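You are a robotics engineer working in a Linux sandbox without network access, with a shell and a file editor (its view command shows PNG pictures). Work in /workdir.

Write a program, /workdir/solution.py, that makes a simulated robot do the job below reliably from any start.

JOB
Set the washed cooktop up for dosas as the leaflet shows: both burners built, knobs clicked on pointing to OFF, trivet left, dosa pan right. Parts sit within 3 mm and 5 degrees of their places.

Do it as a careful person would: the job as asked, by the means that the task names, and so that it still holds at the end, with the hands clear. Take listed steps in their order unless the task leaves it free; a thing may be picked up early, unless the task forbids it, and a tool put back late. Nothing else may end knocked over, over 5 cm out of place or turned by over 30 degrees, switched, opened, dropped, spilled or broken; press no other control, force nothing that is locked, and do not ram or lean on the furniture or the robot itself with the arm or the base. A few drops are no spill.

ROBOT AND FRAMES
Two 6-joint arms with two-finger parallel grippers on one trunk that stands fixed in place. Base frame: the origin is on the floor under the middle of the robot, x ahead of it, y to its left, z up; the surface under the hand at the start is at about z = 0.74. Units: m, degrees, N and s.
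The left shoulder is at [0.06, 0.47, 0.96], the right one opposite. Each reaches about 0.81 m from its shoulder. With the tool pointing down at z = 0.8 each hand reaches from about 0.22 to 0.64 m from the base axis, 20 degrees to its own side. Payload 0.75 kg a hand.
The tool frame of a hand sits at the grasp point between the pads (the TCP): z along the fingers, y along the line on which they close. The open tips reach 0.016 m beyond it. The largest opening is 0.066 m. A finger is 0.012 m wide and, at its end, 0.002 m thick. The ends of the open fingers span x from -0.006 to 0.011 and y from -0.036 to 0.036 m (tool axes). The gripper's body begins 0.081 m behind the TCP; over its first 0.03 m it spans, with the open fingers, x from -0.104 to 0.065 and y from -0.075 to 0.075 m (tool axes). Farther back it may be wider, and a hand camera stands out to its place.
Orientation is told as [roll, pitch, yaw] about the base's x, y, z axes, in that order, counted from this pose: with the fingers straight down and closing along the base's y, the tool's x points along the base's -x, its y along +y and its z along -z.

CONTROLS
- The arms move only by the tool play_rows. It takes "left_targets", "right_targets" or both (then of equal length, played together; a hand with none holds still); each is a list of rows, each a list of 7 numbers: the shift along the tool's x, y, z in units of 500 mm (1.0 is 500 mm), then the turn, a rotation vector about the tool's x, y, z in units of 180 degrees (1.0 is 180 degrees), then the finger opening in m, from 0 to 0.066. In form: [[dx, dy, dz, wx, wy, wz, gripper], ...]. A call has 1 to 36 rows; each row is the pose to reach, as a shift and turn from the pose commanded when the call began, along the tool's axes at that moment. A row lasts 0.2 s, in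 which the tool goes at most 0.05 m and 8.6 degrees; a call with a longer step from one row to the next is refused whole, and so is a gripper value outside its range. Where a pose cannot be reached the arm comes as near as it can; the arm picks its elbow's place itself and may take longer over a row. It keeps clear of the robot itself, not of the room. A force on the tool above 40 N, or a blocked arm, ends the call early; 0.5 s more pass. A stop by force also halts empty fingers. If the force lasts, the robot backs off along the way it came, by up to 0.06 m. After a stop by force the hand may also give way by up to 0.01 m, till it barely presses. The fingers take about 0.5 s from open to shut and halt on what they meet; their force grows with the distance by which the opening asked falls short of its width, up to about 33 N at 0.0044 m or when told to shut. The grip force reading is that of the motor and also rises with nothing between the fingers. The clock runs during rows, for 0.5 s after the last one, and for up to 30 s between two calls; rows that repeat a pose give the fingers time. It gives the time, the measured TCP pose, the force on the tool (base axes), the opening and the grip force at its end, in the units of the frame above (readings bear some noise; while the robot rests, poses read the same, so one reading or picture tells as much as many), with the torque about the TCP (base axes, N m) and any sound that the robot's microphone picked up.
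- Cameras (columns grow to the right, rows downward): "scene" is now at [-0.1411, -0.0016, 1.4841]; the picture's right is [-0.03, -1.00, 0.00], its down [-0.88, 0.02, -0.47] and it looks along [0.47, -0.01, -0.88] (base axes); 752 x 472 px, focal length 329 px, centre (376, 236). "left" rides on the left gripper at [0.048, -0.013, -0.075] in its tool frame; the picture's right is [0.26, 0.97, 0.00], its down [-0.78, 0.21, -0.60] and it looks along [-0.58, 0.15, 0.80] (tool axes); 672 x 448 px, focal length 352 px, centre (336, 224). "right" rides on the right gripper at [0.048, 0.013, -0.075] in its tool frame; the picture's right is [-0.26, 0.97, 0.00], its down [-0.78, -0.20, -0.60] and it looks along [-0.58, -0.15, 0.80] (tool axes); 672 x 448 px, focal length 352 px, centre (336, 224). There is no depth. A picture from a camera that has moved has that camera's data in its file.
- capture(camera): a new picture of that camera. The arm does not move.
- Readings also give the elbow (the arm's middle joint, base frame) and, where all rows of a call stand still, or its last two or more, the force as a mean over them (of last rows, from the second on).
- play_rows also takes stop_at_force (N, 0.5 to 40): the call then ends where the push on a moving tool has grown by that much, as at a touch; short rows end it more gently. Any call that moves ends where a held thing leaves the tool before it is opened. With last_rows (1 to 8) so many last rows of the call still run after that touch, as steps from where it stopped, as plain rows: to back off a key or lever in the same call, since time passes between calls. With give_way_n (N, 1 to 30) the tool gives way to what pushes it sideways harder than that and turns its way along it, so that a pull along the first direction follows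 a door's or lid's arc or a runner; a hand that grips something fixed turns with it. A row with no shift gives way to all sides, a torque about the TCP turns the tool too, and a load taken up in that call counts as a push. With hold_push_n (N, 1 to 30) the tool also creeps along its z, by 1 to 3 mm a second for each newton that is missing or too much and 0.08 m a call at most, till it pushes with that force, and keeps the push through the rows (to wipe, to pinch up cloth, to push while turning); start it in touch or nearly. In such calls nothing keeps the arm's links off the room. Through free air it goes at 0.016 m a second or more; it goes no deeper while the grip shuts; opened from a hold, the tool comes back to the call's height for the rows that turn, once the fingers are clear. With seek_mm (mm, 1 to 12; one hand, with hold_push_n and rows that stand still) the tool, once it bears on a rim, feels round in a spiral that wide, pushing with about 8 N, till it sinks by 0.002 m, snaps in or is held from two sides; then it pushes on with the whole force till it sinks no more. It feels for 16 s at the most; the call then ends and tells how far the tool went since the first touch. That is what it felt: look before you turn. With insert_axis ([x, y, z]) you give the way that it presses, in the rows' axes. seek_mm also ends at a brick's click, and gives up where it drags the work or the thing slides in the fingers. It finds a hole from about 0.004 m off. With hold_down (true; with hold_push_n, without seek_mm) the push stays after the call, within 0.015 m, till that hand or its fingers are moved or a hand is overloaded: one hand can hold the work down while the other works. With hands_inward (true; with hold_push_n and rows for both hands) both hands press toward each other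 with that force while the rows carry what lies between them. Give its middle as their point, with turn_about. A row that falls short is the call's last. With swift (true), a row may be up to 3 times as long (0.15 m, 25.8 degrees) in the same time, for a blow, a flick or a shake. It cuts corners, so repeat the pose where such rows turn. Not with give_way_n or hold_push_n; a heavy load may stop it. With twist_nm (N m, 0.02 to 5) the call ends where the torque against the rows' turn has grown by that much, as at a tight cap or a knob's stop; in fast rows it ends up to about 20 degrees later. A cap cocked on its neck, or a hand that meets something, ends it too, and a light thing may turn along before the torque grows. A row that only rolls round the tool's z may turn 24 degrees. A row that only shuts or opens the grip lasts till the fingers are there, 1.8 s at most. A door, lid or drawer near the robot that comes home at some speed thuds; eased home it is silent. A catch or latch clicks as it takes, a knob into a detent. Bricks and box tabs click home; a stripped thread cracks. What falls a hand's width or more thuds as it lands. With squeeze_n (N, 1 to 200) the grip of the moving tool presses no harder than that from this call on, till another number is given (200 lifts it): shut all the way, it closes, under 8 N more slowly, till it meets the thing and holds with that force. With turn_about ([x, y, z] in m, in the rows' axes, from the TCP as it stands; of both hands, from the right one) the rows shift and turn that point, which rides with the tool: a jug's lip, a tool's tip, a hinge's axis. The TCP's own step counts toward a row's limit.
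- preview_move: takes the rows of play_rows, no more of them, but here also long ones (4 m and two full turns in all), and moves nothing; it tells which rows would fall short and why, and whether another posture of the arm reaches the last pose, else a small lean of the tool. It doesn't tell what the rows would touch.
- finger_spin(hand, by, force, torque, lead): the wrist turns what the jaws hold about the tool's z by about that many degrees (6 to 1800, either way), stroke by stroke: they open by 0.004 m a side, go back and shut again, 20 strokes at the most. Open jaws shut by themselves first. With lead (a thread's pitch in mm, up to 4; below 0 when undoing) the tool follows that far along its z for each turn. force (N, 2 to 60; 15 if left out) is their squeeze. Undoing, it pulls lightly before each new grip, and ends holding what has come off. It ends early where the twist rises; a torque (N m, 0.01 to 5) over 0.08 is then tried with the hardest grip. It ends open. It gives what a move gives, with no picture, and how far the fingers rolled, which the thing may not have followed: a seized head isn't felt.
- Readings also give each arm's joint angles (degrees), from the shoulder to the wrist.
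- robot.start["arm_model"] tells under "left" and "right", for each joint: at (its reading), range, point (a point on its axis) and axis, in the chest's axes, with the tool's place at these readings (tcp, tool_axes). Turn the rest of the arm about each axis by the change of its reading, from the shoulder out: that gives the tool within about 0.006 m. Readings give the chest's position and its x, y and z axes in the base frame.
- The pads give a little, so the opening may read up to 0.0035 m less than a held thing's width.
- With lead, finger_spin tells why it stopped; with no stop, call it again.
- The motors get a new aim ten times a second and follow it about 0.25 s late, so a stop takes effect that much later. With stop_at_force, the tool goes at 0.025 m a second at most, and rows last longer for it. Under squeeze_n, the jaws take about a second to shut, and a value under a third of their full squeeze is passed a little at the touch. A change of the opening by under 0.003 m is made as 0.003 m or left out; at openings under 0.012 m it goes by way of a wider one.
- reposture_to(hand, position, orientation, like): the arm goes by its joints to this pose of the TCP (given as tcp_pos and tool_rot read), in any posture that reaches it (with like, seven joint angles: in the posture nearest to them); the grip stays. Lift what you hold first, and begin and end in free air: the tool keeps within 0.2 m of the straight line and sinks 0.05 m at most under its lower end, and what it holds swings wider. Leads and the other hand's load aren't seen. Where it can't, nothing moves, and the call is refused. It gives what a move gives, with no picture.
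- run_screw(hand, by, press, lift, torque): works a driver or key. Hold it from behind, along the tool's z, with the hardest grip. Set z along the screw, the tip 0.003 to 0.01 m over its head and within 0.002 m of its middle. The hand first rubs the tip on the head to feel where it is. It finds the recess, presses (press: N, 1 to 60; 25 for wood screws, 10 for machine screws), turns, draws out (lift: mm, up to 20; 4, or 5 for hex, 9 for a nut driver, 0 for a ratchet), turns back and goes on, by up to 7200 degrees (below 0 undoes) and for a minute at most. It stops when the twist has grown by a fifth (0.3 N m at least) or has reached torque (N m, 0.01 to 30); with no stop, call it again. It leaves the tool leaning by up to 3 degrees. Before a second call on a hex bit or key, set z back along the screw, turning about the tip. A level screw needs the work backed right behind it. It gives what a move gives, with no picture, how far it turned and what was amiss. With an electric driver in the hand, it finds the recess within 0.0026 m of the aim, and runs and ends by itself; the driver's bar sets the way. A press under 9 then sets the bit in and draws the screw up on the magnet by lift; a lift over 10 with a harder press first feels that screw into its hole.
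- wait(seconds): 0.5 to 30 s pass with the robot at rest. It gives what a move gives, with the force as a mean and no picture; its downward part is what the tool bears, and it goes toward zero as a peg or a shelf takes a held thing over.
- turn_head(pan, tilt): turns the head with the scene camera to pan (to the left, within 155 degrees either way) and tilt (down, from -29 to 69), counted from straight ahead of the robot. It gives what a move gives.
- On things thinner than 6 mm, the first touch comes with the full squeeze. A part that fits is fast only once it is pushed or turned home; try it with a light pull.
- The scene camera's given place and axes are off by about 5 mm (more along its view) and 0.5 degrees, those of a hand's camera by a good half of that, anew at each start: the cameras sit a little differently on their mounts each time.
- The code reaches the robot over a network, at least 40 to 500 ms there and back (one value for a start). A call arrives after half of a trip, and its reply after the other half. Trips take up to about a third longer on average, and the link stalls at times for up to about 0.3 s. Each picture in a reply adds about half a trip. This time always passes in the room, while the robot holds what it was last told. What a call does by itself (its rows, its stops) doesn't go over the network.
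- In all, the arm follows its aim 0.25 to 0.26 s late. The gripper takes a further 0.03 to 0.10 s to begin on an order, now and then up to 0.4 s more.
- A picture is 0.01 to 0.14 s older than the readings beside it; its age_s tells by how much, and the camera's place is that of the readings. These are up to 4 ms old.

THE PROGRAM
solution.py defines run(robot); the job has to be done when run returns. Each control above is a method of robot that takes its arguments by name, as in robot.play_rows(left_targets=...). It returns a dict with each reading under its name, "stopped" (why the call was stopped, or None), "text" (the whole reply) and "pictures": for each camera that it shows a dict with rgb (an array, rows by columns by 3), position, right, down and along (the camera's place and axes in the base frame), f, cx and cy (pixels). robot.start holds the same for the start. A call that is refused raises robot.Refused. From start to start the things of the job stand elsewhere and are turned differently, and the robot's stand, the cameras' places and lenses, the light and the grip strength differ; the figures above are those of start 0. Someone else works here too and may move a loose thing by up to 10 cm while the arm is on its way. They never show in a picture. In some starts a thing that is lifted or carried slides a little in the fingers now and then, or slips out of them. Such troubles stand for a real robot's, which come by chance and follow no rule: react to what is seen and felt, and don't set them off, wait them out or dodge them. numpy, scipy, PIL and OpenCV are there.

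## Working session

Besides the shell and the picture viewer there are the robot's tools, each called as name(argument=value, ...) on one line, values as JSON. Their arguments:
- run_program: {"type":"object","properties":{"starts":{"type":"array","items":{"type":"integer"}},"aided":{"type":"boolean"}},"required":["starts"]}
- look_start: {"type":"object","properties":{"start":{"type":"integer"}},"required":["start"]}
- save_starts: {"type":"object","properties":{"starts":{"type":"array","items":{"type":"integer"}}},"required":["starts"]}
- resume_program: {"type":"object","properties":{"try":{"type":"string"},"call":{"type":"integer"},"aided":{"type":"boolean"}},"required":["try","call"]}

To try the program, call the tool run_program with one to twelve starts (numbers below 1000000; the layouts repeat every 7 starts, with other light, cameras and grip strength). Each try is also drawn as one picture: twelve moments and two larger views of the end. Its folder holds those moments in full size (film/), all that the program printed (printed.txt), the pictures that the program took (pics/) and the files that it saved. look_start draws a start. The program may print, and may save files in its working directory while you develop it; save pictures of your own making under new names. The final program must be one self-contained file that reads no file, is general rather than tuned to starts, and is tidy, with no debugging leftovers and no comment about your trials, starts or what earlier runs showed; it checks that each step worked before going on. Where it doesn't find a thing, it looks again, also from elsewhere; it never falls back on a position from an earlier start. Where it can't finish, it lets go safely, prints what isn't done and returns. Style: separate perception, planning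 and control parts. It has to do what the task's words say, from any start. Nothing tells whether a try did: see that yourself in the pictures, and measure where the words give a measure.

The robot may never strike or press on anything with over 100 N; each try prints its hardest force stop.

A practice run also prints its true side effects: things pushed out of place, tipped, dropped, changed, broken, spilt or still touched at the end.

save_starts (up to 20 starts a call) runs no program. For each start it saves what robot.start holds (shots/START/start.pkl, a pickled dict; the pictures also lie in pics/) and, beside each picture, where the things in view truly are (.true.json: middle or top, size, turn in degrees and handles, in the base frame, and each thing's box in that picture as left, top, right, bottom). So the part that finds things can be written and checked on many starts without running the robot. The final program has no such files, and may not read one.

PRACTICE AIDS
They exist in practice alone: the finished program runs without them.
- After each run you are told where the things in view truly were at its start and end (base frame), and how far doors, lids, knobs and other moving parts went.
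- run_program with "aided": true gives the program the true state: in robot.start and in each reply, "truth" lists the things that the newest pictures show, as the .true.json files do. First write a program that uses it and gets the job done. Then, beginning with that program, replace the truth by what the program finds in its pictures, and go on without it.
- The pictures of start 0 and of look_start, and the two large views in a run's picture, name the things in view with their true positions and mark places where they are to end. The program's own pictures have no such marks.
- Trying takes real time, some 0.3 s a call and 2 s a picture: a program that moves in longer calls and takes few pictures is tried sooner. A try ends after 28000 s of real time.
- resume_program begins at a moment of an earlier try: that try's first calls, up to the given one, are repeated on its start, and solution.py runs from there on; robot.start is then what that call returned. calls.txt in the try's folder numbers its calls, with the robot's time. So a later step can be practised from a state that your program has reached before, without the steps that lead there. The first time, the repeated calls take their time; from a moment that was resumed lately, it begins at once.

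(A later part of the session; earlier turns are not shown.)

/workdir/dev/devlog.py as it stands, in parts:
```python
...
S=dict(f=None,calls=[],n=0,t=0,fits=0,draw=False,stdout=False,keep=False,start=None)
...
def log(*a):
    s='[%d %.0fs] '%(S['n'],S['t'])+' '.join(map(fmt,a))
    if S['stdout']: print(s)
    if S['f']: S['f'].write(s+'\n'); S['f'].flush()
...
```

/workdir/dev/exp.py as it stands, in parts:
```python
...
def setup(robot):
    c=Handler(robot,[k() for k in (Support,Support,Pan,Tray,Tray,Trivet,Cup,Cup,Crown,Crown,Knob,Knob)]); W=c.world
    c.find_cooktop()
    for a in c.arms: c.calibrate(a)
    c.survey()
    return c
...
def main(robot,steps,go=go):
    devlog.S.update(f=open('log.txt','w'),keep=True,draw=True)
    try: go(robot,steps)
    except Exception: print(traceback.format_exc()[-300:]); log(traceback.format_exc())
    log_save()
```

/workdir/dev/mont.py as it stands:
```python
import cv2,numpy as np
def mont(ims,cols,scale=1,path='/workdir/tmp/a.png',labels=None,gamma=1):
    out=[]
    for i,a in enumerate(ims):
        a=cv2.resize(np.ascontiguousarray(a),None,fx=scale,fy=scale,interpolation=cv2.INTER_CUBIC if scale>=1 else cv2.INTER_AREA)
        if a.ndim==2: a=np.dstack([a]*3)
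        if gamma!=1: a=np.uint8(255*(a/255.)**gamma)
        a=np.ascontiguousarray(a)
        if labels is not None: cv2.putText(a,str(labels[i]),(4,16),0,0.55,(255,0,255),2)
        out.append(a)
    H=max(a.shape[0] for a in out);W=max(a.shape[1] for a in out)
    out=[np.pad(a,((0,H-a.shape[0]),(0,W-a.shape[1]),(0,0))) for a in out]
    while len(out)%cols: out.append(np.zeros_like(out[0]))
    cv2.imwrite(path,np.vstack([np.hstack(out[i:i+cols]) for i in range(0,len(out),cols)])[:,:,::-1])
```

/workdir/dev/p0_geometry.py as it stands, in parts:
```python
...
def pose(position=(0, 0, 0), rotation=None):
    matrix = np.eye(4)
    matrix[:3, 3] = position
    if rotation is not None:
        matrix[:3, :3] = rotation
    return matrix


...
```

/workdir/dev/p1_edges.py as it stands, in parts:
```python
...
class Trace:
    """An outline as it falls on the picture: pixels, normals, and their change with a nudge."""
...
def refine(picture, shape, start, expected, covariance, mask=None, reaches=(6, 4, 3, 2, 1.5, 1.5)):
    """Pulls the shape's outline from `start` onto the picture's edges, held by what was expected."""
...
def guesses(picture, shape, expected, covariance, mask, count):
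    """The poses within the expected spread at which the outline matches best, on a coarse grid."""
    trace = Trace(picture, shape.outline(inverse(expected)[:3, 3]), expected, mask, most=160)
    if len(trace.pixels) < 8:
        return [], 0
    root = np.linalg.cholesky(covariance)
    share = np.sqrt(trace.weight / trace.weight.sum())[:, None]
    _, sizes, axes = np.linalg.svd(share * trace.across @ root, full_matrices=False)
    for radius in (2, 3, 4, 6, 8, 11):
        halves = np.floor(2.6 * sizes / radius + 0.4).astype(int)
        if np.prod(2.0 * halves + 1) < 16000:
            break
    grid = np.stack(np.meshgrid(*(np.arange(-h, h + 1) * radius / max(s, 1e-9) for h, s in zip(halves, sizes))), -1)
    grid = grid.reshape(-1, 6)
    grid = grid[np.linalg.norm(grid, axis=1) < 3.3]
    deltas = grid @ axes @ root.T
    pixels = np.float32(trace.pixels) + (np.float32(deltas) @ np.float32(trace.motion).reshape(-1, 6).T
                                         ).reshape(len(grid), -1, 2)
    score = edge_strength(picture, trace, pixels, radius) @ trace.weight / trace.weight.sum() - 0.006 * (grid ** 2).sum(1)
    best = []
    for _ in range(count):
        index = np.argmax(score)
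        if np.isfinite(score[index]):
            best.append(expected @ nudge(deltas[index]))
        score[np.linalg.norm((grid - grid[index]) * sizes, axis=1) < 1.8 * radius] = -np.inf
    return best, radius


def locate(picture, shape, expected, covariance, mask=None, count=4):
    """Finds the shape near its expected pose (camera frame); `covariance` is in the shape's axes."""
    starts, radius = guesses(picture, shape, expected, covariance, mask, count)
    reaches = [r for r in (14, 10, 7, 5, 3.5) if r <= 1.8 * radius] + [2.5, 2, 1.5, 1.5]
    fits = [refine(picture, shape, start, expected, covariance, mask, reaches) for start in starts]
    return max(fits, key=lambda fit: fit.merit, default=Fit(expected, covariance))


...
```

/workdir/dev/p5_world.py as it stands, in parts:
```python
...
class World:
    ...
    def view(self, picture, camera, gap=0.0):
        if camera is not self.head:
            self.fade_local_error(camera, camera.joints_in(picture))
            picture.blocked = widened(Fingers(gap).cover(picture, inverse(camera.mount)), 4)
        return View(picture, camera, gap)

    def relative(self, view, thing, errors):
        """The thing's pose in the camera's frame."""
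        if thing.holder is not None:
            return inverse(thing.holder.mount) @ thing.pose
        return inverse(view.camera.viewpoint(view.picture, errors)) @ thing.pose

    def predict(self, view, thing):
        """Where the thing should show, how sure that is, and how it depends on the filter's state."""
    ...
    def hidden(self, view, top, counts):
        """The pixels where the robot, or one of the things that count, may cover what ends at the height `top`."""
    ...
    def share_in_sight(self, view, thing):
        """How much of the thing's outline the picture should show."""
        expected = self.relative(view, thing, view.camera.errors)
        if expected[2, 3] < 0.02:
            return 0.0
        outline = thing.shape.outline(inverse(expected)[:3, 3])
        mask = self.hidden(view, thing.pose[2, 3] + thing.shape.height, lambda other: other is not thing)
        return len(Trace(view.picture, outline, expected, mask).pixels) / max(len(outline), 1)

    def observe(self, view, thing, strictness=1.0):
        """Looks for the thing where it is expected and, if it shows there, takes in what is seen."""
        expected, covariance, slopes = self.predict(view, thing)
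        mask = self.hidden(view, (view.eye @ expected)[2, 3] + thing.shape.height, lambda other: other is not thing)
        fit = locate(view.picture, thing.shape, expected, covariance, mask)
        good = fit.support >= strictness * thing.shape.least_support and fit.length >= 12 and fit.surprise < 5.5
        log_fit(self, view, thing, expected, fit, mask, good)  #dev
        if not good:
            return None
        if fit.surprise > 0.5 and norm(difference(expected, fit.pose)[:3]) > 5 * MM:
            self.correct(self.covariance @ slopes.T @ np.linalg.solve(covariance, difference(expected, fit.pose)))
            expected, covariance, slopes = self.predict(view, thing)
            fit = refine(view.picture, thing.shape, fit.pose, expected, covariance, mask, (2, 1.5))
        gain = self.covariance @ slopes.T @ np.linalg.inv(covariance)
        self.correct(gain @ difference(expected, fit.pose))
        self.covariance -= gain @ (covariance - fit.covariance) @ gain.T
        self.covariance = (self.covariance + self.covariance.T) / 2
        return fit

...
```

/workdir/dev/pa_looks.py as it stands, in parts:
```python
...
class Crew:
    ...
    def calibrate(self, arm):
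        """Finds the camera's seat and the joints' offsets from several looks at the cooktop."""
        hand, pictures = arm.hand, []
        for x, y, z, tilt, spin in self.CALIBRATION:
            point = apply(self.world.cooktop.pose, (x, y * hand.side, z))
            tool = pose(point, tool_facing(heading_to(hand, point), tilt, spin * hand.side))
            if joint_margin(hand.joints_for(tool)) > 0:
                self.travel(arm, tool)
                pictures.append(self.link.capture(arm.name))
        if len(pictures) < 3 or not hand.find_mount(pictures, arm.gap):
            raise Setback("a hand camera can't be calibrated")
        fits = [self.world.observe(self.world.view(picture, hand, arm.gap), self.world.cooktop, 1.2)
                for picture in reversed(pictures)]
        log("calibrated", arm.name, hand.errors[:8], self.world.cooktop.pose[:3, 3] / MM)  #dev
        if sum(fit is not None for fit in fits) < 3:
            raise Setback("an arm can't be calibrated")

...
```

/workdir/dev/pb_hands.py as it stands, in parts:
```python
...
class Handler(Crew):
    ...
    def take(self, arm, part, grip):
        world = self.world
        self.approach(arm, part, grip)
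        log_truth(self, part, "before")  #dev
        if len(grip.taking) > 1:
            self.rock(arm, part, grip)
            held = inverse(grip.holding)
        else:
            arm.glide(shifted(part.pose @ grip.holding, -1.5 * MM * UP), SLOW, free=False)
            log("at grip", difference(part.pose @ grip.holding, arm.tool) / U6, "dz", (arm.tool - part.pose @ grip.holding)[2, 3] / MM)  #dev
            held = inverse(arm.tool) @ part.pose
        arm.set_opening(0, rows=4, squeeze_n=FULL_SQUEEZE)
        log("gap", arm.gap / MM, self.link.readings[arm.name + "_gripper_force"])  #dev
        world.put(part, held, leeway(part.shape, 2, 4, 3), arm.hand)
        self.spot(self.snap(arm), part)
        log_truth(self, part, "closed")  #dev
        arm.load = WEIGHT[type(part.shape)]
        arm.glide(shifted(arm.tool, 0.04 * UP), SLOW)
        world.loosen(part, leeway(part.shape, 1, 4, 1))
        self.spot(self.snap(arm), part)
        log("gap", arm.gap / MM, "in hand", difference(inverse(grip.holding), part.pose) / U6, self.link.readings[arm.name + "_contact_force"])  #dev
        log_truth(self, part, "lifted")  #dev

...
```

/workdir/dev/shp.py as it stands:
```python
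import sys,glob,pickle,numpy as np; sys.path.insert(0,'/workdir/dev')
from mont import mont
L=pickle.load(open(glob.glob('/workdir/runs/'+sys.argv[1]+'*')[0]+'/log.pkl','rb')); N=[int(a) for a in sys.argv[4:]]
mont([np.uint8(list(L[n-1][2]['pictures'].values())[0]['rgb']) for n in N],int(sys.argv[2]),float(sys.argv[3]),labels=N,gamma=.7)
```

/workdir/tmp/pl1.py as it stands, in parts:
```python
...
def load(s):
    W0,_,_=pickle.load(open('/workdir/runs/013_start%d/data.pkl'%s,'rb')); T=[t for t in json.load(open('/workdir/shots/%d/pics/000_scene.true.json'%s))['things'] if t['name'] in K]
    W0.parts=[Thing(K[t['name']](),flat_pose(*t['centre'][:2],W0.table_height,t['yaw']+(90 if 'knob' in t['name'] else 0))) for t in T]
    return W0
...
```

View /workdir/tmp/b.png

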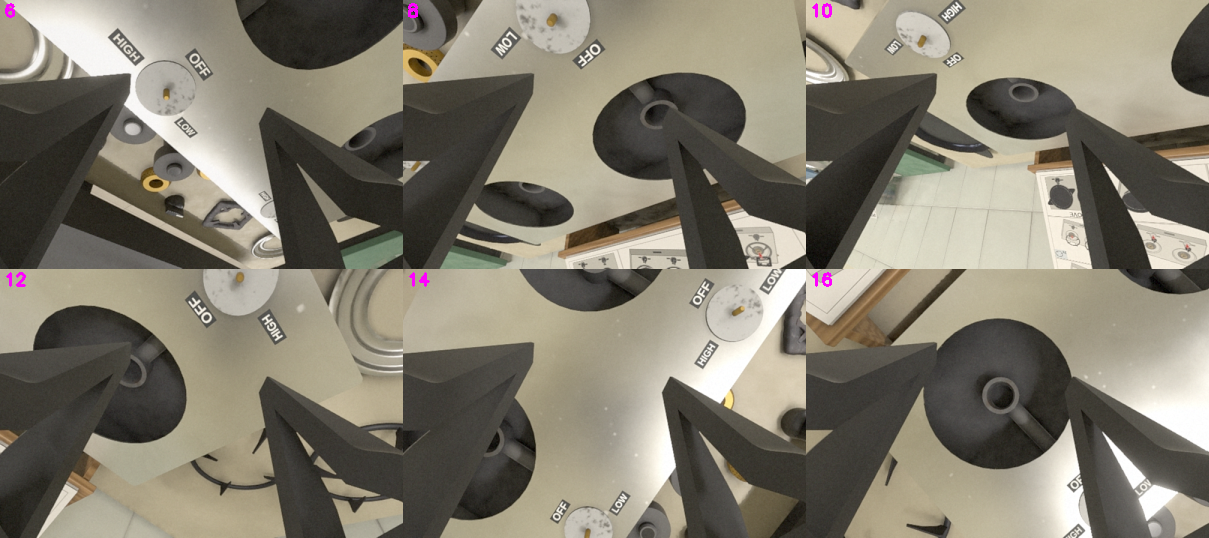

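```bash
cd /workdir; grep -n "calibrat\|mount\| cooktop" runs/024*/log.txt | head -24 | cut -c1-200; ls runs | tail -12; cat dev/viz.py; ls shots shots/0
```

```text
1:[4 6s]   fit scene cooktop  OK sup 0.805 len 297 sur 1.42 [-33.01 -21.49   0.26   0.26   0.36   0.09] sd [1.11 0.32 1.05 0.19 0.17 0.18]
8:[16 33s] mount left 0.971 [ 1.42 -0.91 -1.62  0.02  0.18  0.1 ]
9:[16 33s]   fit left cooktop  OK sup 0.936 len 378 sur 1.94 [ -5.1   13.42 -16.26   3.52   1.43  -2.37] sd [0.1  0.06 0.15 0.06 0.09 0.04]
10:[16 33s]   fit left cooktop  OK sup 0.902 len 607 sur 1.6 [-1.4   0.92 -0.16 -0.24 -0.07  0.29] sd [0.03 0.07 0.11 0.04 0.05 0.01]
11:[16 33s]   fit left cooktop  OK sup 0.954 len 421 sur 2.4 [-0.54  3.23 -0.37  0.07 -0.26  0.06] sd [0.07 0.05 0.2  0.07 0.05 0.02]
12:[16 33s]   fit left cooktop  OK sup 0.928 len 484 sur 0.869 [-0.38  0.16 -0.19  0.08 -0.08  0.05] sd [0.08 0.06 0.1  0.04 0.04 0.04]
13:[16 33s]   fit left cooktop  OK sup 0.953 len 601 sur 0.442 [ 0.23  0.11 -0.13  0.04 -0.02  0.05] sd [0.05 0.04 0.06 0.02 0.03 0.02]
14:[16 33s]   fit left cooktop  OK sup 0.868 len 435 sur 0.756 [ 0.01 -0.39  0.03  0.02 -0.04  0.02] sd [0.06 0.07 0.1  0.04 0.05 0.02]
15:[16 33s] calibrated left [-0.15 -0.1  -0.31  0.83 -2.5   1.9  -0.05  0.  ] [591.13 -53.66 836.68]
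23:[29 66s] mount right 0.975 [ 0.83  1.3  -1.47 -0.12 -0.13 -0.13]
24:[29 66s]   fit right cooktop  OK sup 0.941 len 368 sur 1.16 [-5.81  1.13 -7.16 -0.38  2.35 -0.87] sd [0.16 0.06 0.15 0.07 0.14 0.06]
25:[29 66s]   fit right cooktop  OK sup 0.916 len 564 sur 1.9 [-0.13  0.25 -0.47  0.29  0.1   0.05] sd [0.03 0.07 0.12 0.05 0.06 0.01]
26:[29 66s]   fit right cooktop  OK sup 0.936 len 357 sur 1.61 [-1.18 -1.13 -0.77 -0.11 -0.15 -0.07] sd [0.07 0.06 0.18 0.07 0.05 0.03]
27:[29 66s]   fit right cooktop  OK sup 0.932 len 508 sur 1.36 [-0.49 -0.51  0.04 -0.12 -0.2  -0.1 ] sd [0.08 0.05 0.08 0.04 0.03 0.03]
28:[29 66s]   fit right cooktop  OK sup 0.953 len 588 sur 1.3 [-0.43 -0.3   0.38  0.   -0.03 -0.03] sd [0.06 0.05 0.06 0.02 0.03 0.02]
29:[29 66s]   fit right cooktop  OK sup 0.89 len 471 sur 0.547 [-0.02 -0.11  0.27  0.01 -0.09 -0.01] sd [0.06 0.08 0.11 0.04 0.04 0.03]
30:[29 66s] calibrated right [-0.09  0.26 -0.61 -0.03 -1.44 -1.44 -0.13 -0.03] [592.91 -51.72 836.94]
017_start0
018_start0
019_start0
020_start0
020_start1
020_start2
020_start3
021_start0
022_start0
023_start0
024_start0
025_start0
from p1_edges import *
from mont import mont
def overlay(pic,items,scale=2,crop=None,gamma=0.7,showmask=True):
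    "items: (shape,pose,mask)"
    a=np.uint8(255*(pic.rgb/255.)**gamma); a=cv2.resize(a,None,fx=scale,fy=scale,interpolation=cv2.INTER_CUBIC); allp=[]
    for shape,P,mask in items:
        m=pic.blocked if mask is None else mask
        if showmask:
            for c in cv2.findContours(m,cv2.RETR_LIST,cv2.CHAIN_APPROX_NONE)[0]: cv2.polylines(a,[np.int32((c+.5)*scale)],True,(0,120,255),1)
        t=Trace(pic,shape.outline(inverse(P)[:3,3]),P,mask)
        if len(t.pixels)==0: continue
        off,cl=nearest_edges(pic,t,1.5); allp.append(t.pixels)
        for p,o,c in zip(t.pixels,off,cl):
            q=(p+.5)*scale-.5; cv2.circle(a,(int(round(q[0]*8)),int(round(q[1]*8))),6,(0,255,0) if abs(o)<1 and c>.3 else (255,0,0),-1,shift=3)
    if crop and allp:
        p=np.vstack(allp); c=(p.min(0)+p.max(0))/2; x0=int(np.clip(c[0]-crop[0]/2,0,pic.width-crop[0])*scale); y0=int(np.clip(c[1]-crop[1]/2,0,pic.height-crop[1])*scale)
        a=a[y0:y0+int(crop[1]*scale),x0:x0+int(crop[0]*scale)]
    return a
def bundle(obs,make,par,free,iters=6,reach=(4,3,2.5,2,1.5,1.5),verbose=True):
    "obs: dicts pic,pose,expected,cov,mask,(arg). make(par,obs)->shape with a point count independent of par. Refines par and poses."
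    par=dict(par)
    for it,rc in enumerate(reach):
        Hs=np.eye(len(free))*1e4; gs=np.zeros(len(free)); sup=[]
        for o in obs:
            sh=make(par,o); f=refine(o['pic'],sh,o['pose'],o['expected'],o['cov'],o.get('mask'),[rc,rc]); o['pose']=f.pose; o['fit']=f; sup.append(f.support)
            eye=inverse(f.pose)[:3,3]; t=Trace(o['pic'],sh.outline(eye),f.pose,o.get('mask'))
            if len(t.pixels)<8: continue
            off,cl=nearest_edges(o['pic'],t,rc); w=t.weight*cl/(1+(off/(0.5*rc))**2)**2/0.75**2; J=[]
            from scipy.spatial import cKDTree
            for k in free:
                q=dict(par); q[k]+=1e-4; t2=make(q,o).outline(eye); d,i=cKDTree(t2.points).query(t.outline.points)
                p2=o['pic'].project(apply(f.pose,t2.points[i])); J.append(np.where(d<3e-3,((p2-t.pixels)*t.normal).sum(1)/1e-4,0))
            J=np.array(J).T; A=t.across; S=np.linalg.inv(o['cov']); Hp=(A.T*w)@A+S; B=(J.T*w)@A; gp=(A.T*w)@off-S@difference(o['expected'],f.pose)
            Hs+=(J.T*w)@J-B@np.linalg.solve(Hp,B.T); gs+=(J.T*w)@off-B@np.linalg.solve(Hp,gp)
        d=np.linalg.solve(Hs,gs); sd=np.sqrt(np.diag(np.linalg.inv(Hs)))
        for k,x in zip(free,d): par[k]+=np.clip(x,-.002,.002)
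        if verbose and it==len(reach)-1: print('sup %.2f'%np.mean(sup),' '.join(f'{k}={par[k]*1000:.2f}({s*1000:.2f})' for k,s in zip(free,sd)))
    return par
shots:
0
1
10
11
12
13
2
3
4
5
6
7
8
9

shots/0:
pics
start.pkl
```

```bash
cd /workdir/dev; python3 - <<'E'
import re
s=open('p5_world.py').read()
old=s[s.index("    def observe(self"):s.index("        good = fit.support")]
new='''    def mask_for(self, view, thing):
        expected = self.relative(view, thing, view.camera.errors)
        return self.hidden(view, (view.eye @ expected)[2, 3] + thing.shape.height, lambda other: other is not thing)

    def match(self, view, thing):
        """How well the thing's outline fits the picture, without taking anything in."""
        return locate(view.picture, thing.shape, *self.predict(view, thing)[:2], self.mask_for(view, thing)).merit

    def observe(self, view, thing, strictness=1.0):
        """Looks for the thing where it is expected and, if it shows there, takes in what is seen."""
        expected, covariance, slopes = self.predict(view, thing)
        mask = self.mask_for(view, thing)
        fit = locate(view.picture, thing.shape, expected, covariance, mask)
'''
s=s.replace(old,new)
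s=s.replace('''        mask = self.hidden(view, thing.pose[2, 3] + thing.shape.height, lambda other: other is not thing)
        return len(Trace(view.picture, outline, expected, mask).pixels) / max(len(outline), 1)''','''        return len(Trace(view.picture, outline, expected, self.mask_for(view, thing)).pixels) / max(len(outline), 1)''')
open('p5_world.py','w').write(s)
s=open('pa_looks.py').read()
old=s[s.index("        fits = [self.world.observe(self.world.view(picture"):s.index('        log("calibrated"')]
new='''        world = self.world
        pictures.sort(key=lambda picture: -world.match(world.view(picture, hand, arm.gap), world.cooktop))
        fits = [world.observe(world.view(picture, hand, arm.gap), world.cooktop, 1.3) for picture in pictures]
'''
s=s.replace(old,new)
open('pa_looks.py','w').write(s)
s=open('p1_edges.py').read()
s=s.replace('''    starts, radius = guesses(picture, shape, expected, covariance, mask, count)
    reaches = [r for r in (14, 10, 7, 5, 3.5) if r <= 1.8 * radius] + [2.5, 2, 1.5, 1.5]
    fits = [refine(picture, shape, start, expected, covariance, mask, reaches) for start in starts]
''','''    starts, radius = guesses(picture, shape, expected, covariance, mask, count)
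    reaches = [r for r in (14, 10, 7, 5, 3.5) if r <= 1.8 * radius] + [2.5, 2, 1.5, 1.5]
    fits = [refine(picture, shape, start, expected, covariance, mask, reaches) for start in starts]
''')
s=s.replace("    for _ in range(count):\n        index = np.argmax(score)","    for _ in range(count if radius < 6 else 3 * count):\n        index = np.argmax(score)")
open('p1_edges.py','w').write(s)
E
cat > /workdir/dev/replay.py <<'E'
import pickle,glob,sys,numpy as np
class Done(Exception): pass
class Replay:
    "answers calls with the logged replies of a run"
    class Refused(Exception): pass
    def __init__(s,run):
        d=glob.glob('/workdir/runs/'+run+'*')[0]; s.L=pickle.load(open(d+'/log.pkl','rb')); s.i=0
        import os
        s.start=pickle.load(open(d+'/start.pkl','rb')) if os.path.exists(d+'/start.pkl') else pickle.load(open('/workdir/shots/%s/start.pkl'%d.split('start')[-1],'rb'))
    def __getattr__(s,name):
        def f(**k):
            if s.i>=len(s.L) or s.L[s.i][0]!=name: raise Done((s.i,name))
            s.i+=1; return s.L[s.i-1][2]
        return f
E
sed -i "s/    devlog.S.update(f=open('log.txt','w'),keep=True,draw=True)/    devlog.S.update(f=open('log.txt','w'),keep=True,draw=True); pickle.dump(robot.start,open('start.pkl','wb'))/" exp.py
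cat > /workdir/tmp/r1.py <<'E'
import sys,time; sys.path.insert(0,'/workdir/dev')
from exp import *; from replay import *
devlog.S.update(stdout=True)
t=time.time()
try: setup(Replay(sys.argv[1]))
except Done as e: print('done',e)
print(time.time()-t)
E
cd /workdir; python3 tmp/r1.py 025 | grep -v short | cut -c1-180
```

```text
[4 6s]   fit scene cooktop  OK sup 0.801 len 297 sur 1.42 [-33.   -21.49   0.19   0.26   0.37   0.12] sd [1.12 0.32 1.06 0.2  0.17 0.19]
[16 33s] mount left 0.973 [ 1.41 -0.9  -1.61  0.03  0.18  0.1 ]
[16 33s]   fit left cooktop  OK sup 0.953 len 600 sur 1.6 [ -6.54  11.37 -14.39   2.8    1.33  -2.61] sd [0.05 0.04 0.06 0.02 0.04 0.02]
[16 33s]   fit left cooktop  OK sup 0.952 len 418 sur 1.34 [-1.83 -0.73 -0.37  0.06  0.2  -0.05] sd [0.07 0.05 0.2  0.07 0.05 0.02]
[16 33s]   fit left cooktop  OK sup 0.934 len 397 sur 2.33 [-1.36 -3.73  0.59 -0.16  0.52 -0.24] sd [0.09 0.06 0.13 0.06 0.09 0.04]
[16 33s]   fit left cooktop  OK sup 0.926 len 483 sur 0.725 [-0.6   0.2  -0.61  0.02 -0.01 -0.  ] sd [0.08 0.06 0.1  0.04 0.04 0.04]
[16 33s]   fit left cooktop  OK sup 0.896 len 565 sur 1.25 [ 0.22 -0.9   0.13 -0.22  0.06 -0.09] sd [0.03 0.07 0.13 0.04 0.06 0.01]
[16 33s]   fit left cooktop  OK sup 0.866 len 442 sur 0.645 [-0.12 -0.27 -0.14  0.02 -0.01  0.02] sd [0.06 0.07 0.1  0.04 0.05 0.02]
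[16 33s] calibrated left [-0.21 -0.11 -0.24  0.83 -2.57  1.9  -0.03  0.  ] [591.66 -53.2  836.35]
done (16, 'play_rows')
5.275700807571411
```

run_program(starts=[0], aided=true)

```text
start 0: the program ran to its end; ended at 433 s after 162 calls; force stops 0; side effects: none; picture: runs/026_start0/film.png
truly, at the start (base frame, m): burner cup middle [0.351, 0.064, 0.777], turned -77.0 degrees; washed drip tray middle [0.29, 0.222, 0.747], turned -92.0 degrees; brass burner crown middle [0.352, -0.121, 0.748], turned -120.0 degrees; washed pan support middle [0.586, 0.337, 0.755], turned -59.0 degrees; burner cup middle [0.34, -0.023, 0.776], turned -108.0 degrees; washed drip tray middle [0.32, -0.55, 0.747], turned -99.0 degrees; brass burner crown middle [0.257, -0.075, 0.748], turned -92.0 degrees; washed pan support middle [0.412, 0.473, 0.755], turned -39.0 degrees; washed trivet middle [0.291, -0.299, 0.745], turned -61.0 degrees; washed dosa pan middle [0.672, -0.513, 0.753], turned 2.0 degrees; cooktop knob middle [0.249, 0.061, 0.756], turned -30.0 degrees; cooktop knob middle [0.232, -0.158, 0.756], turned -165.0 degrees
truly, at the end (base frame, m): burner cup middle [0.585, 0.084, 0.8], turned -108.0 degrees; washed drip tray middle [0.584, 0.086, 0.83], turned 30.0 degrees; brass burner crown middle [0.352, -0.121, 0.748], turned -120.0 degrees; washed pan support middle [0.586, 0.337, 0.755], turned -59.0 degrees; burner cup middle [0.586, -0.185, 0.8], turned -81.0 degrees; washed drip tray middle [0.32, -0.55, 0.747], turned -99.0 degrees; brass burner crown middle [0.257, -0.075, 0.748], turned -92.0 degrees; washed pan support middle [0.412, 0.473, 0.755], turned -39.0 degrees; washed trivet middle [0.291, -0.299, 0.745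], turned -61.0 degrees; washed dosa pan middle [0.672, -0.513, 0.753], turned 2.0 degrees; cooktop knob middle [0.249, 0.061, 0.756], turned -30.0 degrees; cooktop knob middle [0.232, -0.158, 0.756], turned -165.0 degrees
rkdir/dev/exp.py", line 18, in <lambda>
    part=max((p for p in W.parts if type(p.shape) is kind and p not in done),key=lambda p:p.pose[1,3]*side)
                                                                                          ~~~~~~^^^^^
TypeError: 'NoneType' object is not subscriptable
```

```bash
cd /workdir; grep -v "short\|fit .* cooktop\|settle\|sighting" runs/026_start0/log.txt | cut -c1-190 | sed -n '4,200p'
```

```text
[29 70s] calibrated right [-0.09  0.2  -0.63 -0.01 -1.46 -1.5  -0.07 -0.  ] [593.08 -51.45 836.99]
[31 80s]   fit scene pan support  OK sup 0.916 len 218 sur 1.7 [-2.12  0.34  4.27 -0.1  -0.47  0.01] sd [1.61 0.37 1.72 0.25 0.24 0.32]
[31 80s] found pan support [416.73 469.09 743.08] 51.7 2.02
[31 80s]   fit scene pan support  OK sup 0.896 len 161 sur 1.09 [-1.71 -0.64  1.26 -0.1  -0.39  0.39] sd [1.99 0.4  1.87 0.29 0.25 0.46]
[31 80s] found pan support [590.57 334.45 742.69] 31.5 1.99
[31 80s]   fit scene dosa pan  OK sup 0.892 len 91 sur 1.54 [ 0.32 -0.39  3.23 -0.42 -0.31 -0.02] sd [2.06 1.5  1.91 0.28 0.26 0.34]
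[31 80s] found dosa pan [ 677.58 -512.28  740.41] 1.61 1.99
[31 80s]   fit scene drip tray  OK sup 0.617 len 191 sur 1.31 [-0.24  0.39  1.25  0.   -0.49 -0.  ] sd [1.15 1.49 1.92 0.3  0.32 0.24]
[31 80s] found drip tray [ 328.95 -552.18  738.84] 0.000257 2.06
[31 80s]   fit scene drip tray  OK sup 0.551 len 161 sur 0.253 [ 0.1   0.04  0.43  0.03 -0.05  0.  ] sd [1.18 0.71 1.85 0.38 0.39 0.23]
[31 80s] found drip tray [299.06 221.83 738.51] -1.3e-05 1.85
[31 80s]   fit scene trivet  OK sup 0.555 len 193 sur 0.624 [ 0.2   0.01  1.05  0.08 -0.13  0.09] sd [1.32 0.62 1.95 0.4  0.38 0.59]
[31 80s] found trivet [ 298.79 -301.05  738.2 ] -60 1.85
[31 80s]   fit scene burner cup  OK sup 0.768 len 57 sur 0.219 [-0.21 -0.09 -0.05  0.02 -0.09  0.  ] sd [1.49 0.61 1.93 0.4  0.41 0.23]
[31 80s] found burner cup [360.78  62.45 737.34] -1.07e-06 1.71
[31 80s]   fit scene burner cup  OK sup 0.706 len 58 sur 0.259 [-0.1   0.01 -0.23 -0.03 -0.1  -0.  ] sd [1.47 0.58 1.94 0.39 0.41 0.23]
[31 80s] found burner cup [349.43 -24.58 737.24] 2.55e-07 1.57
[31 80s]   fit scene burner crown  OK sup 0.767 len 56 sur 0.116 [ 0.06 -0.18 -0.23  0.   -0.   -0.  ] sd [1.38 0.69 1.95 0.41 0.42 0.23]
[31 80s] found burner crown [ 362.37 -122.2   737.24] 8.78e-09 1.7
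[31 80s]   fit scene burner crown  OK sup 0.701 len 61 sur 0.153 [ 0.09  0.13 -0.28  0.    0.02 -0.  ] sd [1.17 0.66 2.02 0.41 0.42 0.23]
[31 80s] found burner crown [265.81 -76.66 737.21] 2.1e-06 1.55
[31 80s]   fit scene knob  OK sup 0.68 len 24 sur 0.177 [ 0.31 -0.32 -0.11 -0.02  0.    0.62] sd [1.04 1.1  2.03 0.42 0.42 3.27]
[31 80s] found knob [256.8   59.08 737.45] 63.3 1.49
[31 80s]   fit scene knob  OK sup 0.589 len 21 sur 0.153 [ 0.41  0.27  0.03 -0.01  0.01  0.54] sd [1.52 0.95 2.06 0.42 0.42 3.24]
[31 80s] found knob [ 239.66 -158.92  737.51] 123 1.3
[31 80s] cooktop [593.64 -51.59 832.31] -0.0369
[31 80s] ===== Cup 1 left tilt 30 cost 2.82 goal [593.7   83.43 761.34] -30
[33 100s]   fit left burner cup  OK sup 0.829 len 244 sur 1.21 [-1.72  0.58  1.42  0.27  0.01  0.  ] sd [0.33 0.17 0.22 0.16 0.19 0.32]
[35 103s]   fit left burner cup  OK sup 0.77 len 322 sur 1.64 [ 0.16  0.07 -0.68 -0.13 -0.09 -0.04] sd [0.16 0.08 0.08 0.08 0.11 0.31]
[36 105s] TRUTH before Cup [351.  64. 777.] z [740. 813.] yaw -77 tilt 0 | est-true [ 8.88 -1.35 -2.64] dyaw 0 lean 0.207
[37 108s] at grip [-0.09 -0.46  3.08  0.1   0.05 -0.07] dz -2.62
[38 110s] gap 56.2 33.2
[39 110s]   fit left burner cup held OK sup 0.67 len 260 sur 0.331 [-0.08 -0.64 -0.1  -0.15  0.14  0.  ] sd [0.12 0.06 0.05 0.06 0.1  0.07]
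[39 110s] TRUTH closed Cup [351.  64. 777.] z [740. 813.] yaw -78 tilt 0 | est-true [ 8.8  -1.01 -2.62] dyaw 0 lean 0.153
[41 113s]   fit left burner cup held OK sup 0.614 len 259 sur 0.184 [ 0.16 -0.06 -0.07 -0.09  0.   -0.  ] sd [0.12 0.07 0.05 0.07 0.1  0.09]
[41 113s] gap 56.2 in hand [-1.48 -0.11  2.45 -0.12  0.09 -0.01] [-0.3, 0.7, -2.8]
[41 113s] TRUTH lifted Cup [351.  64. 816.] z [779. 853.] yaw -78 tilt 1 | est-true [ 8.88 -0.94 -2.64] dyaw 0 lean 0.403
[43 120s]   fit left burner cup held OK sup 0.592 len 257 sur 0.804 [-0.53  0.54  0.13  0.57  0.1   0.  ] sd [0.12 0.06 0.05 0.07 0.09 0.1 ]
[43 120s] gap 56.2 in hand [-2.    0.42  2.58  0.45  0.19 -0.01] [-7.5, 6.2, -3.8]
[45 123s]   fit left burner cup held OK sup 0.563 len 259 sur 0.481 [-0.08 -0.01  0.01 -0.01  0.05 -0.  ] sd [0.1  0.06 0.05 0.06 0.08 0.1 ]
[46 125s] TRUTH hover Cup [586.  85. 833.] z [796. 870.] yaw -108 tilt 0 | est-true [ 8.35 -1.24 -1.74] dyaw 0 lean 0.174
[47 128s] down [-0.12 -0.22  2.56  0.    0.01 -0.07] [-14.6, 9.6, -0.2]
[48 128s]   fit left burner cup held OK sup 0.541 len 260 sur 0.671 [ 0.03  0.    0.05 -0.03  0.04 -0.  ] sd [0.1  0.06 0.05 0.06 0.07 0.1 ]
[48 128s] TRUTH down Cup [586.  84. 802.] z [765. 838.] yaw -108 tilt 1 | est-true [ 7.72 -0.58 -2.24] dyaw 0 lean 0.103
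[52 135s]   fit left burner cup  OK sup 0.849 len 309 sur 0.483 [ 0.1   0.16 -1.04  0.01 -0.28  0.  ] sd [0.15 0.12 0.07 0.11 0.1  0.25]
[52 135s] left at [ 0.06 -0.22  1.46 -0.04 -0.2  -0.09]
[52 135s] TRUTH left Cup [585.  84. 800.] z [764. 837.] yaw -108 tilt 0 | est-true [ 8.6  -0.5  -1.18] dyaw 0 lean 0.18
[52 135s] ===== Cup -1 right tilt 15 cost 1.05 goal [ 593.62 -186.36  761.02] 30
[55 147s]   fit right burner cup  OK sup 0.813 len 267 sur 0.956 [-0.62  0.57  1.19  0.18  0.18 -0.  ] sd [0.19 0.22 0.24 0.2  0.15 0.27]
[57 150s]   fit right burner cup  BAD sup 0.127 len 307 sur 0.663 [ 0.23 -0.08  0.24  0.01 -0.03 -0.  ] sd [0.27 0.21 0.23 0.19 0.17 0.27]
[57 150s]   fit right burner cup  BAD sup 0.201 len 302 sur 2.59 [  8.85 -20.46  -0.25  -0.2    0.72   0.01] sd [0.42 0.36 0.25 0.34 0.29 0.28]
[57 150s] MISSING burner cup [348.52 -24.09 737.96]
[57 150s] SETBACK the burner cup is not where it was
[60 158s]   fit right burner cup  OK sup 0.868 len 177 sur 1.18 [-0.11 -0.08  1.93  0.16 -0.12  0.01] sd [0.39 0.38 0.45 0.35 0.35 0.26]
[60 158s] found burner cup [315.89  19.48 738.37] 1.6e-05 1.93
[60 158s] ===== Cup -1 right tilt 15 cost 1.05 goal [ 593.64 -186.38  760.4 ] 30
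[62 164s]   fit right burner cup  OK sup 0.877 len 252 sur 1.42 [-0.93 -0.58 -0.91 -0.04  0.26  0.01] sd [0.21 0.22 0.2  0.21 0.16 0.27]
[64 167s]   fit right burner cup  OK sup 0.813 len 306 sur 1.32 [-0.31 -0.49 -0.27 -0.04 -0.09  0.06] sd [0.09 0.11 0.09 0.1  0.08 0.26]
[64 167s] TRUTH before Cup [307.  20. 776.] z [740. 813.] yaw -111 tilt 0 | est-true [ 8.43 -1.3  -1.63] dyaw 0 lean 0.0649
[65 170s] at grip [-0.01 -1.06  0.94  0.05  0.02 -0.05] dz -0.907
[66 172s] gap 56.9 33.4
[67 172s]   fit right burner cup held OK sup 0.807 len 266 sur 0.538 [-0.32 -0.99 -0.26  0.17  0.14  0.  ] sd [0.09 0.08 0.05 0.08 0.07 0.07]
[67 172s] TRUTH closed Cup [307.  19. 777.] z [740. 813.] yaw -111 tilt 0 | est-true [ 8.05 -1.28 -2.72] dyaw 0 lean 0.415
[69 175s]   fit right burner cup held OK sup 0.823 len 266 sur 0.127 [ 0.06 -0.1  -0.05 -0.07 -0.03 -0.  ] sd [0.09 0.08 0.05 0.08 0.07 0.09]
[69 175s] gap 56.9 in hand [-0.48  0.05  0.59  0.17  0.09 -0.03] [-0.7, -0.9, -2.6]
[69 175s] TRUTH lifted Cup [306.  18. 815.] z [778. 851.] yaw -111 tilt 0 | est-true [ 8.74 -0.94 -2.68] dyaw 0 lean 0.279
[71 182s]   fit right burner cup held OK sup 0.812 len 266 sur 0.111 [-0.11  0.01  0.03  0.02 -0.02 -0.  ] sd [0.09 0.08 0.05 0.08 0.07 0.1 ]
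[71 182s] gap 56.9 in hand [-0.59  0.05  0.62  0.18  0.06 -0.03] [-0.3, -0.5, -2.2]
[73 185s]   fit right burner cup held OK sup 0.857 len 264 sur 1.77 [ 0.    0.06  0.23 -0.   -0.13 -0.  ] sd [0.06 0.06 0.04 0.06 0.05 0.1 ]
[74 187s] TRUTH hover Cup [ 586. -185.  837.] z [801. 874.] yaw -81 tilt 0 | est-true [ 8.45 -1.82 -2.48] dyaw 0 lean 0.108
[75 190s] down [ 0.39 -0.03  0.82  0.07 -0.08  0.17] [0.9, 1.3, 1.1]
[76 190s]   fit right burner cup held OK sup 0.781 len 266 sur 0.751 [-0.06  0.01  0.1  -0.01  0.03 -0.  ] sd [0.07 0.07 0.04 0.06 0.05 0.1 ]
[76 190s] TRUTH down Cup [ 586. -185.  801.] z [764. 837.] yaw -81 tilt 0 | est-true [ 7.97 -1.29 -3.25] dyaw 0 lean 0.107
[80 196s]   fit right burner cup  OK sup 0.848 len 306 sur 0.134 [-0.27 -0.14  0.07  0.02  0.11 -0.01] sd [0.14 0.14 0.08 0.13 0.11 0.24]
[80 196s] left at [ 0.14 -0.01  1.29  0.06 -0.    0.17]
[80 196s] TRUTH left Cup [ 586. -185.  800.] z [764. 837.] yaw -81 tilt 0 | est-true [ 7.83 -1.3  -1.89] dyaw 0 lean 0.087
[80 196s] ===== Tray 1 left tilt 30 cost 3.89 goal [593.82  83.67 820.66] 105
[83 208s]   fit left drip tray  OK sup 0.465 len 571 sur 0.697 [ 0.9  -0.09 -0.5  -0.16 -0.04  0.01] sd [0.05 0.1  0.11 0.09 0.08 0.26]
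[85 212s]   fit left drip tray  OK sup 0.541 len 443 sur 2.08 [-0.52 -0.39 -0.5   0.1   0.25 -0.07] sd [0.07 0.11 0.09 0.09 0.07 0.25]
[85 212s] TRUTH before Tray [290. 222. 747.] z [740. 754.] yaw -92 tilt 0 | est-true [ 9.    0.12 -2.03] dyaw 0 lean 0.0542
[88 220s] rock from [ 3.38 -2.69 -2.28  0.43  0.78  1.06] 42.5
[89 226s] rocked [ 3.66 -3.02 -2.13  0.35  2.62  3.13] 44.1
[90 227s] gap 43.7 32.5
[91 227s]   fit left drip tray held OK sup 0.481 len 220 sur 2.5 [ 2.52 -3.89 -1.72 -1.5   0.56  0.  ] sd [0.48 0.24 0.25 0.2  0.21 0.07]
[91 227s] TRUTH closed Tray [292. 220. 753.] z [733. 772.] yaw -91 tilt 6 | est-true [ 8.33  0.01 -1.66] dyaw 0 lean 4.16
[93 231s]   fit left drip tray held BAD sup 0.262 len 234 sur 2.47 [-0.99 -0.29  0.88 -2.79  7.97  0.  ] sd [0.37 0.25 0.68 0.28 0.49 0.09]
[93 231s]   fit left drip tray held OK sup 0.495 len 237 sur 2.87 [  0.47  -0.44  -2.76 -12.33  15.92  -0.  ] sd [0.37 0.21 0.74 0.25 0.44 0.1 ]
[93 231s] gap 43.3 in hand [  2.95  -4.38  -4.46 -13.82  16.48  -0.15] [0.2, -0.2, -3.0]
[93 231s] TRUTH lifted Tray [298. 227. 785.] z [731. 838.] yaw -79 tilt 26 | est-true [ 4.36 -6.16  2.81] dyaw 0 lean 21.4
[93 231s] SETBACK there is no clear way
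[93 231s] MISSING drip tray [300.03 219.81 781.29]
[97 240s]   fit left drip tray  OK sup 0.6 len 516 sur 1.17 [-0.01 -0.    1.94 -0.07  0.13 -0.  ] sd [0.08 0.09 0.27 0.34 0.34 0.25]
[97 240s] found drip tray [297.91 219.97 738.36] -5.35e-06 2
[97 240s] ===== Tray 1 left tilt 30 cost 3.89 goal [593.74  83.69 820.54] 105
[99 246s]   fit left drip tray  OK sup 0.464 len 569 sur 0.758 [ 0.24 -0.09 -0.48 -0.09 -0.13 -0.  ] sd [0.05 0.1  0.11 0.09 0.07 0.25]
[101 249s]   fit left drip tray  OK sup 0.515 len 442 sur 0.88 [ 0.26 -0.14 -0.23 -0.07  0.05 -0.01] sd [0.09 0.12 0.11 0.08 0.07 0.25]
[101 249s] TRUTH before Tray [289. 220. 747.] z [740. 755.] yaw -78 tilt 0 | est-true [ 9.06 -0.06 -1.92] dyaw 0 lean 0.166
[104 258s] rock from [ 2.57 -5.35 -1.76  0.71  0.71  1.2 ] 41
[105 263s] rocked [ 2.37 -5.61  0.25  0.68  2.43  2.84] 42.1
[106 265s] gap 41.7 32.2
[107 265s]   fit left drip tray held OK sup 0.496 len 207 sur 2.43 [ 1.31 -0.27 -3.84 -3.13 -4.38 -0.  ] sd [0.61 0.24 0.45 0.21 0.24 0.07]
[107 265s] TRUTH closed Tray [287. 223. 749.] z [739. 759.] yaw -79 tilt 1 | est-true [ 7.34 -0.2   0.08] dyaw 0 lean 1.97
[109 268s]   fit left drip tray held OK sup 0.567 len 201 sur 2.53 [ 0.39  0.28 -2.59  0.48  2.49 -0.  ] sd [0.37 0.19 0.28 0.17 0.15 0.09]
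[109 268s] gap 42.1 in hand [ 1.87 -0.14 -6.33 -2.65 -1.89 -0.05] [-2.6, 1.5, -1.5]
[109 268s] TRUTH lifted Tray [286. 224. 789.] z [778. 799.] yaw -79 tilt 2 | est-true [ 7.48 -0.43 -2.56] dyaw 0 lean 2.02
[111 276s]   fit left drip tray held OK sup 0.537 len 188 sur 3.71 [ 0.53  1.65 -3.28  1.83 -0.38 -0.  ] sd [0.5  0.29 0.41 0.21 0.25 0.1 ]
[111 276s] gap 41.7 in hand [ 2.5   1.32 -9.59 -0.82 -2.27 -0.01] [-6.8, 3.9, -2.5]
[113 279s]   fit left drip tray held OK sup 0.415 len 189 sur 1.58 [-0.21 -0.05 -0.35  0.01 -0.09 -0.  ] sd [0.4  0.24 0.35 0.18 0.21 0.1 ]
[114 282s] TRUTH hover Tray [586.  85. 847.] z [832. 863.] yaw 30 tilt 5 | est-true [ 8.36 -1.22 -2.51] dyaw 0 lean 3.35
[115 283s] STOP play_rows stopped in row 6 (left hand): the held thing left the tool; the commanded pose is now the measured one
[115 283s] SETBACK stopped in row 6 (left hand): the held thing left the tool; the commanded pose is now the measured one
[115 283s] MISSING drip tray [593.2   82.48 828.92]
[121 297s]   fit left drip tray  BAD sup 0.264 len 299 sur 1.32 [-0.81  0.32 -1.88  0.28  0.14  0.  ] sd [0.31 0.2  1.13 0.41 0.4  0.24]
[128 321s]   fit left burner crown  OK sup 0.664 len 167 sur 1.16 [-0.71  0.82 -0.7   0.    0.01  0.01] sd [0.27 0.16 0.87 0.38 0.39 0.24]
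[128 321s]   fit left burner crown  OK sup 0.732 len 178 sur 1.64 [ 1.28  0.72 -0.27  0.06 -0.09 -0.06] sd [0.11 0.1  0.63 0.4  0.4  0.23]
[131 332s]   fit right trivet  OK sup 0.494 len 638 sur 1.86 [ 0.83  1.44  0.9   0.23 -0.07 -0.42] sd [0.09 0.07 0.34 0.34 0.33 0.12]
[131 332s]   fit right burner crown  OK sup 0.768 len 152 sur 2.08 [-1.14  0.08 -1.14 -0.07  0.12  0.18] sd [0.24 0.33 0.63 0.33 0.35 0.21]
[131 332s]   fit right burner crown  OK sup 0.794 len 133 sur 0.631 [ 0.13  0.25 -0.16 -0.06  0.08 -0.03] sd [0.16 0.35 0.52 0.31 0.37 0.2 ]
[137 348s]   fit right drip tray  OK sup 0.537 len 467 sur 2.72 [ 0.54 -0.92 -3.62 -0.26  0.42  0.04] sd [0.07 0.12 0.26 0.25 0.27 0.23]
[148 387s]   fit left burner crown  OK sup 0.738 len 99 sur 0.929 [ 0.55  0.48 -0.8   0.22  0.02  0.05] sd [0.3  0.52 0.58 0.3  0.34 0.22]
[151 396s]   fit right burner crown  OK sup 0.751 len 171 sur 0.714 [-0.05  0.25 -0.51  0.02 -0.04  0.  ] sd [0.15 0.21 0.62 0.31 0.35 0.24]
[151 396s]   fit right knob  OK sup 0.887 len 78 sur 1.15 [ 0.49 -0.88 -0.77 -0.05 -0.02 -2.19] sd [0.54 0.24 0.81 0.37 0.41 1.04]
[151 396s]   fit right knob  OK sup 0.645 len 82 sur 1.56 [-1.7  -1.05 -1.71 -0.05  0.14  2.55] sd [0.22 0.14 1.1  0.36 0.39 1.2 ]
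[162 433s] Traceback (most recent call last):
  File "/workdir/dev/exp.py", line 33, in main
    try: go(robot,steps)
         ~~^^^^^^^^^^^^^
  File "/workdir/dev/exp.py", line 18, in go
    part=max((p for p in W.parts if type(p.shape) is kind and p not in done),key=lambda p:p.pose[1,3]*side)
  File "/workdir/dev/exp.py", line 18, in <lambda>
    part=max((p for p in W.parts if type(p.shape) is kind and p not in done),key=lambda p:p.pose[1,3]*side)
                                                                                          ~~~~~~^^^^^
TypeError: 'NoneType' object is not subscriptable
```

```bash
cd /workdir; python3 dev/shp.py 026 3 0.62 85 91 93 101 107 109 111 113 121
```

```text
(no output)
```

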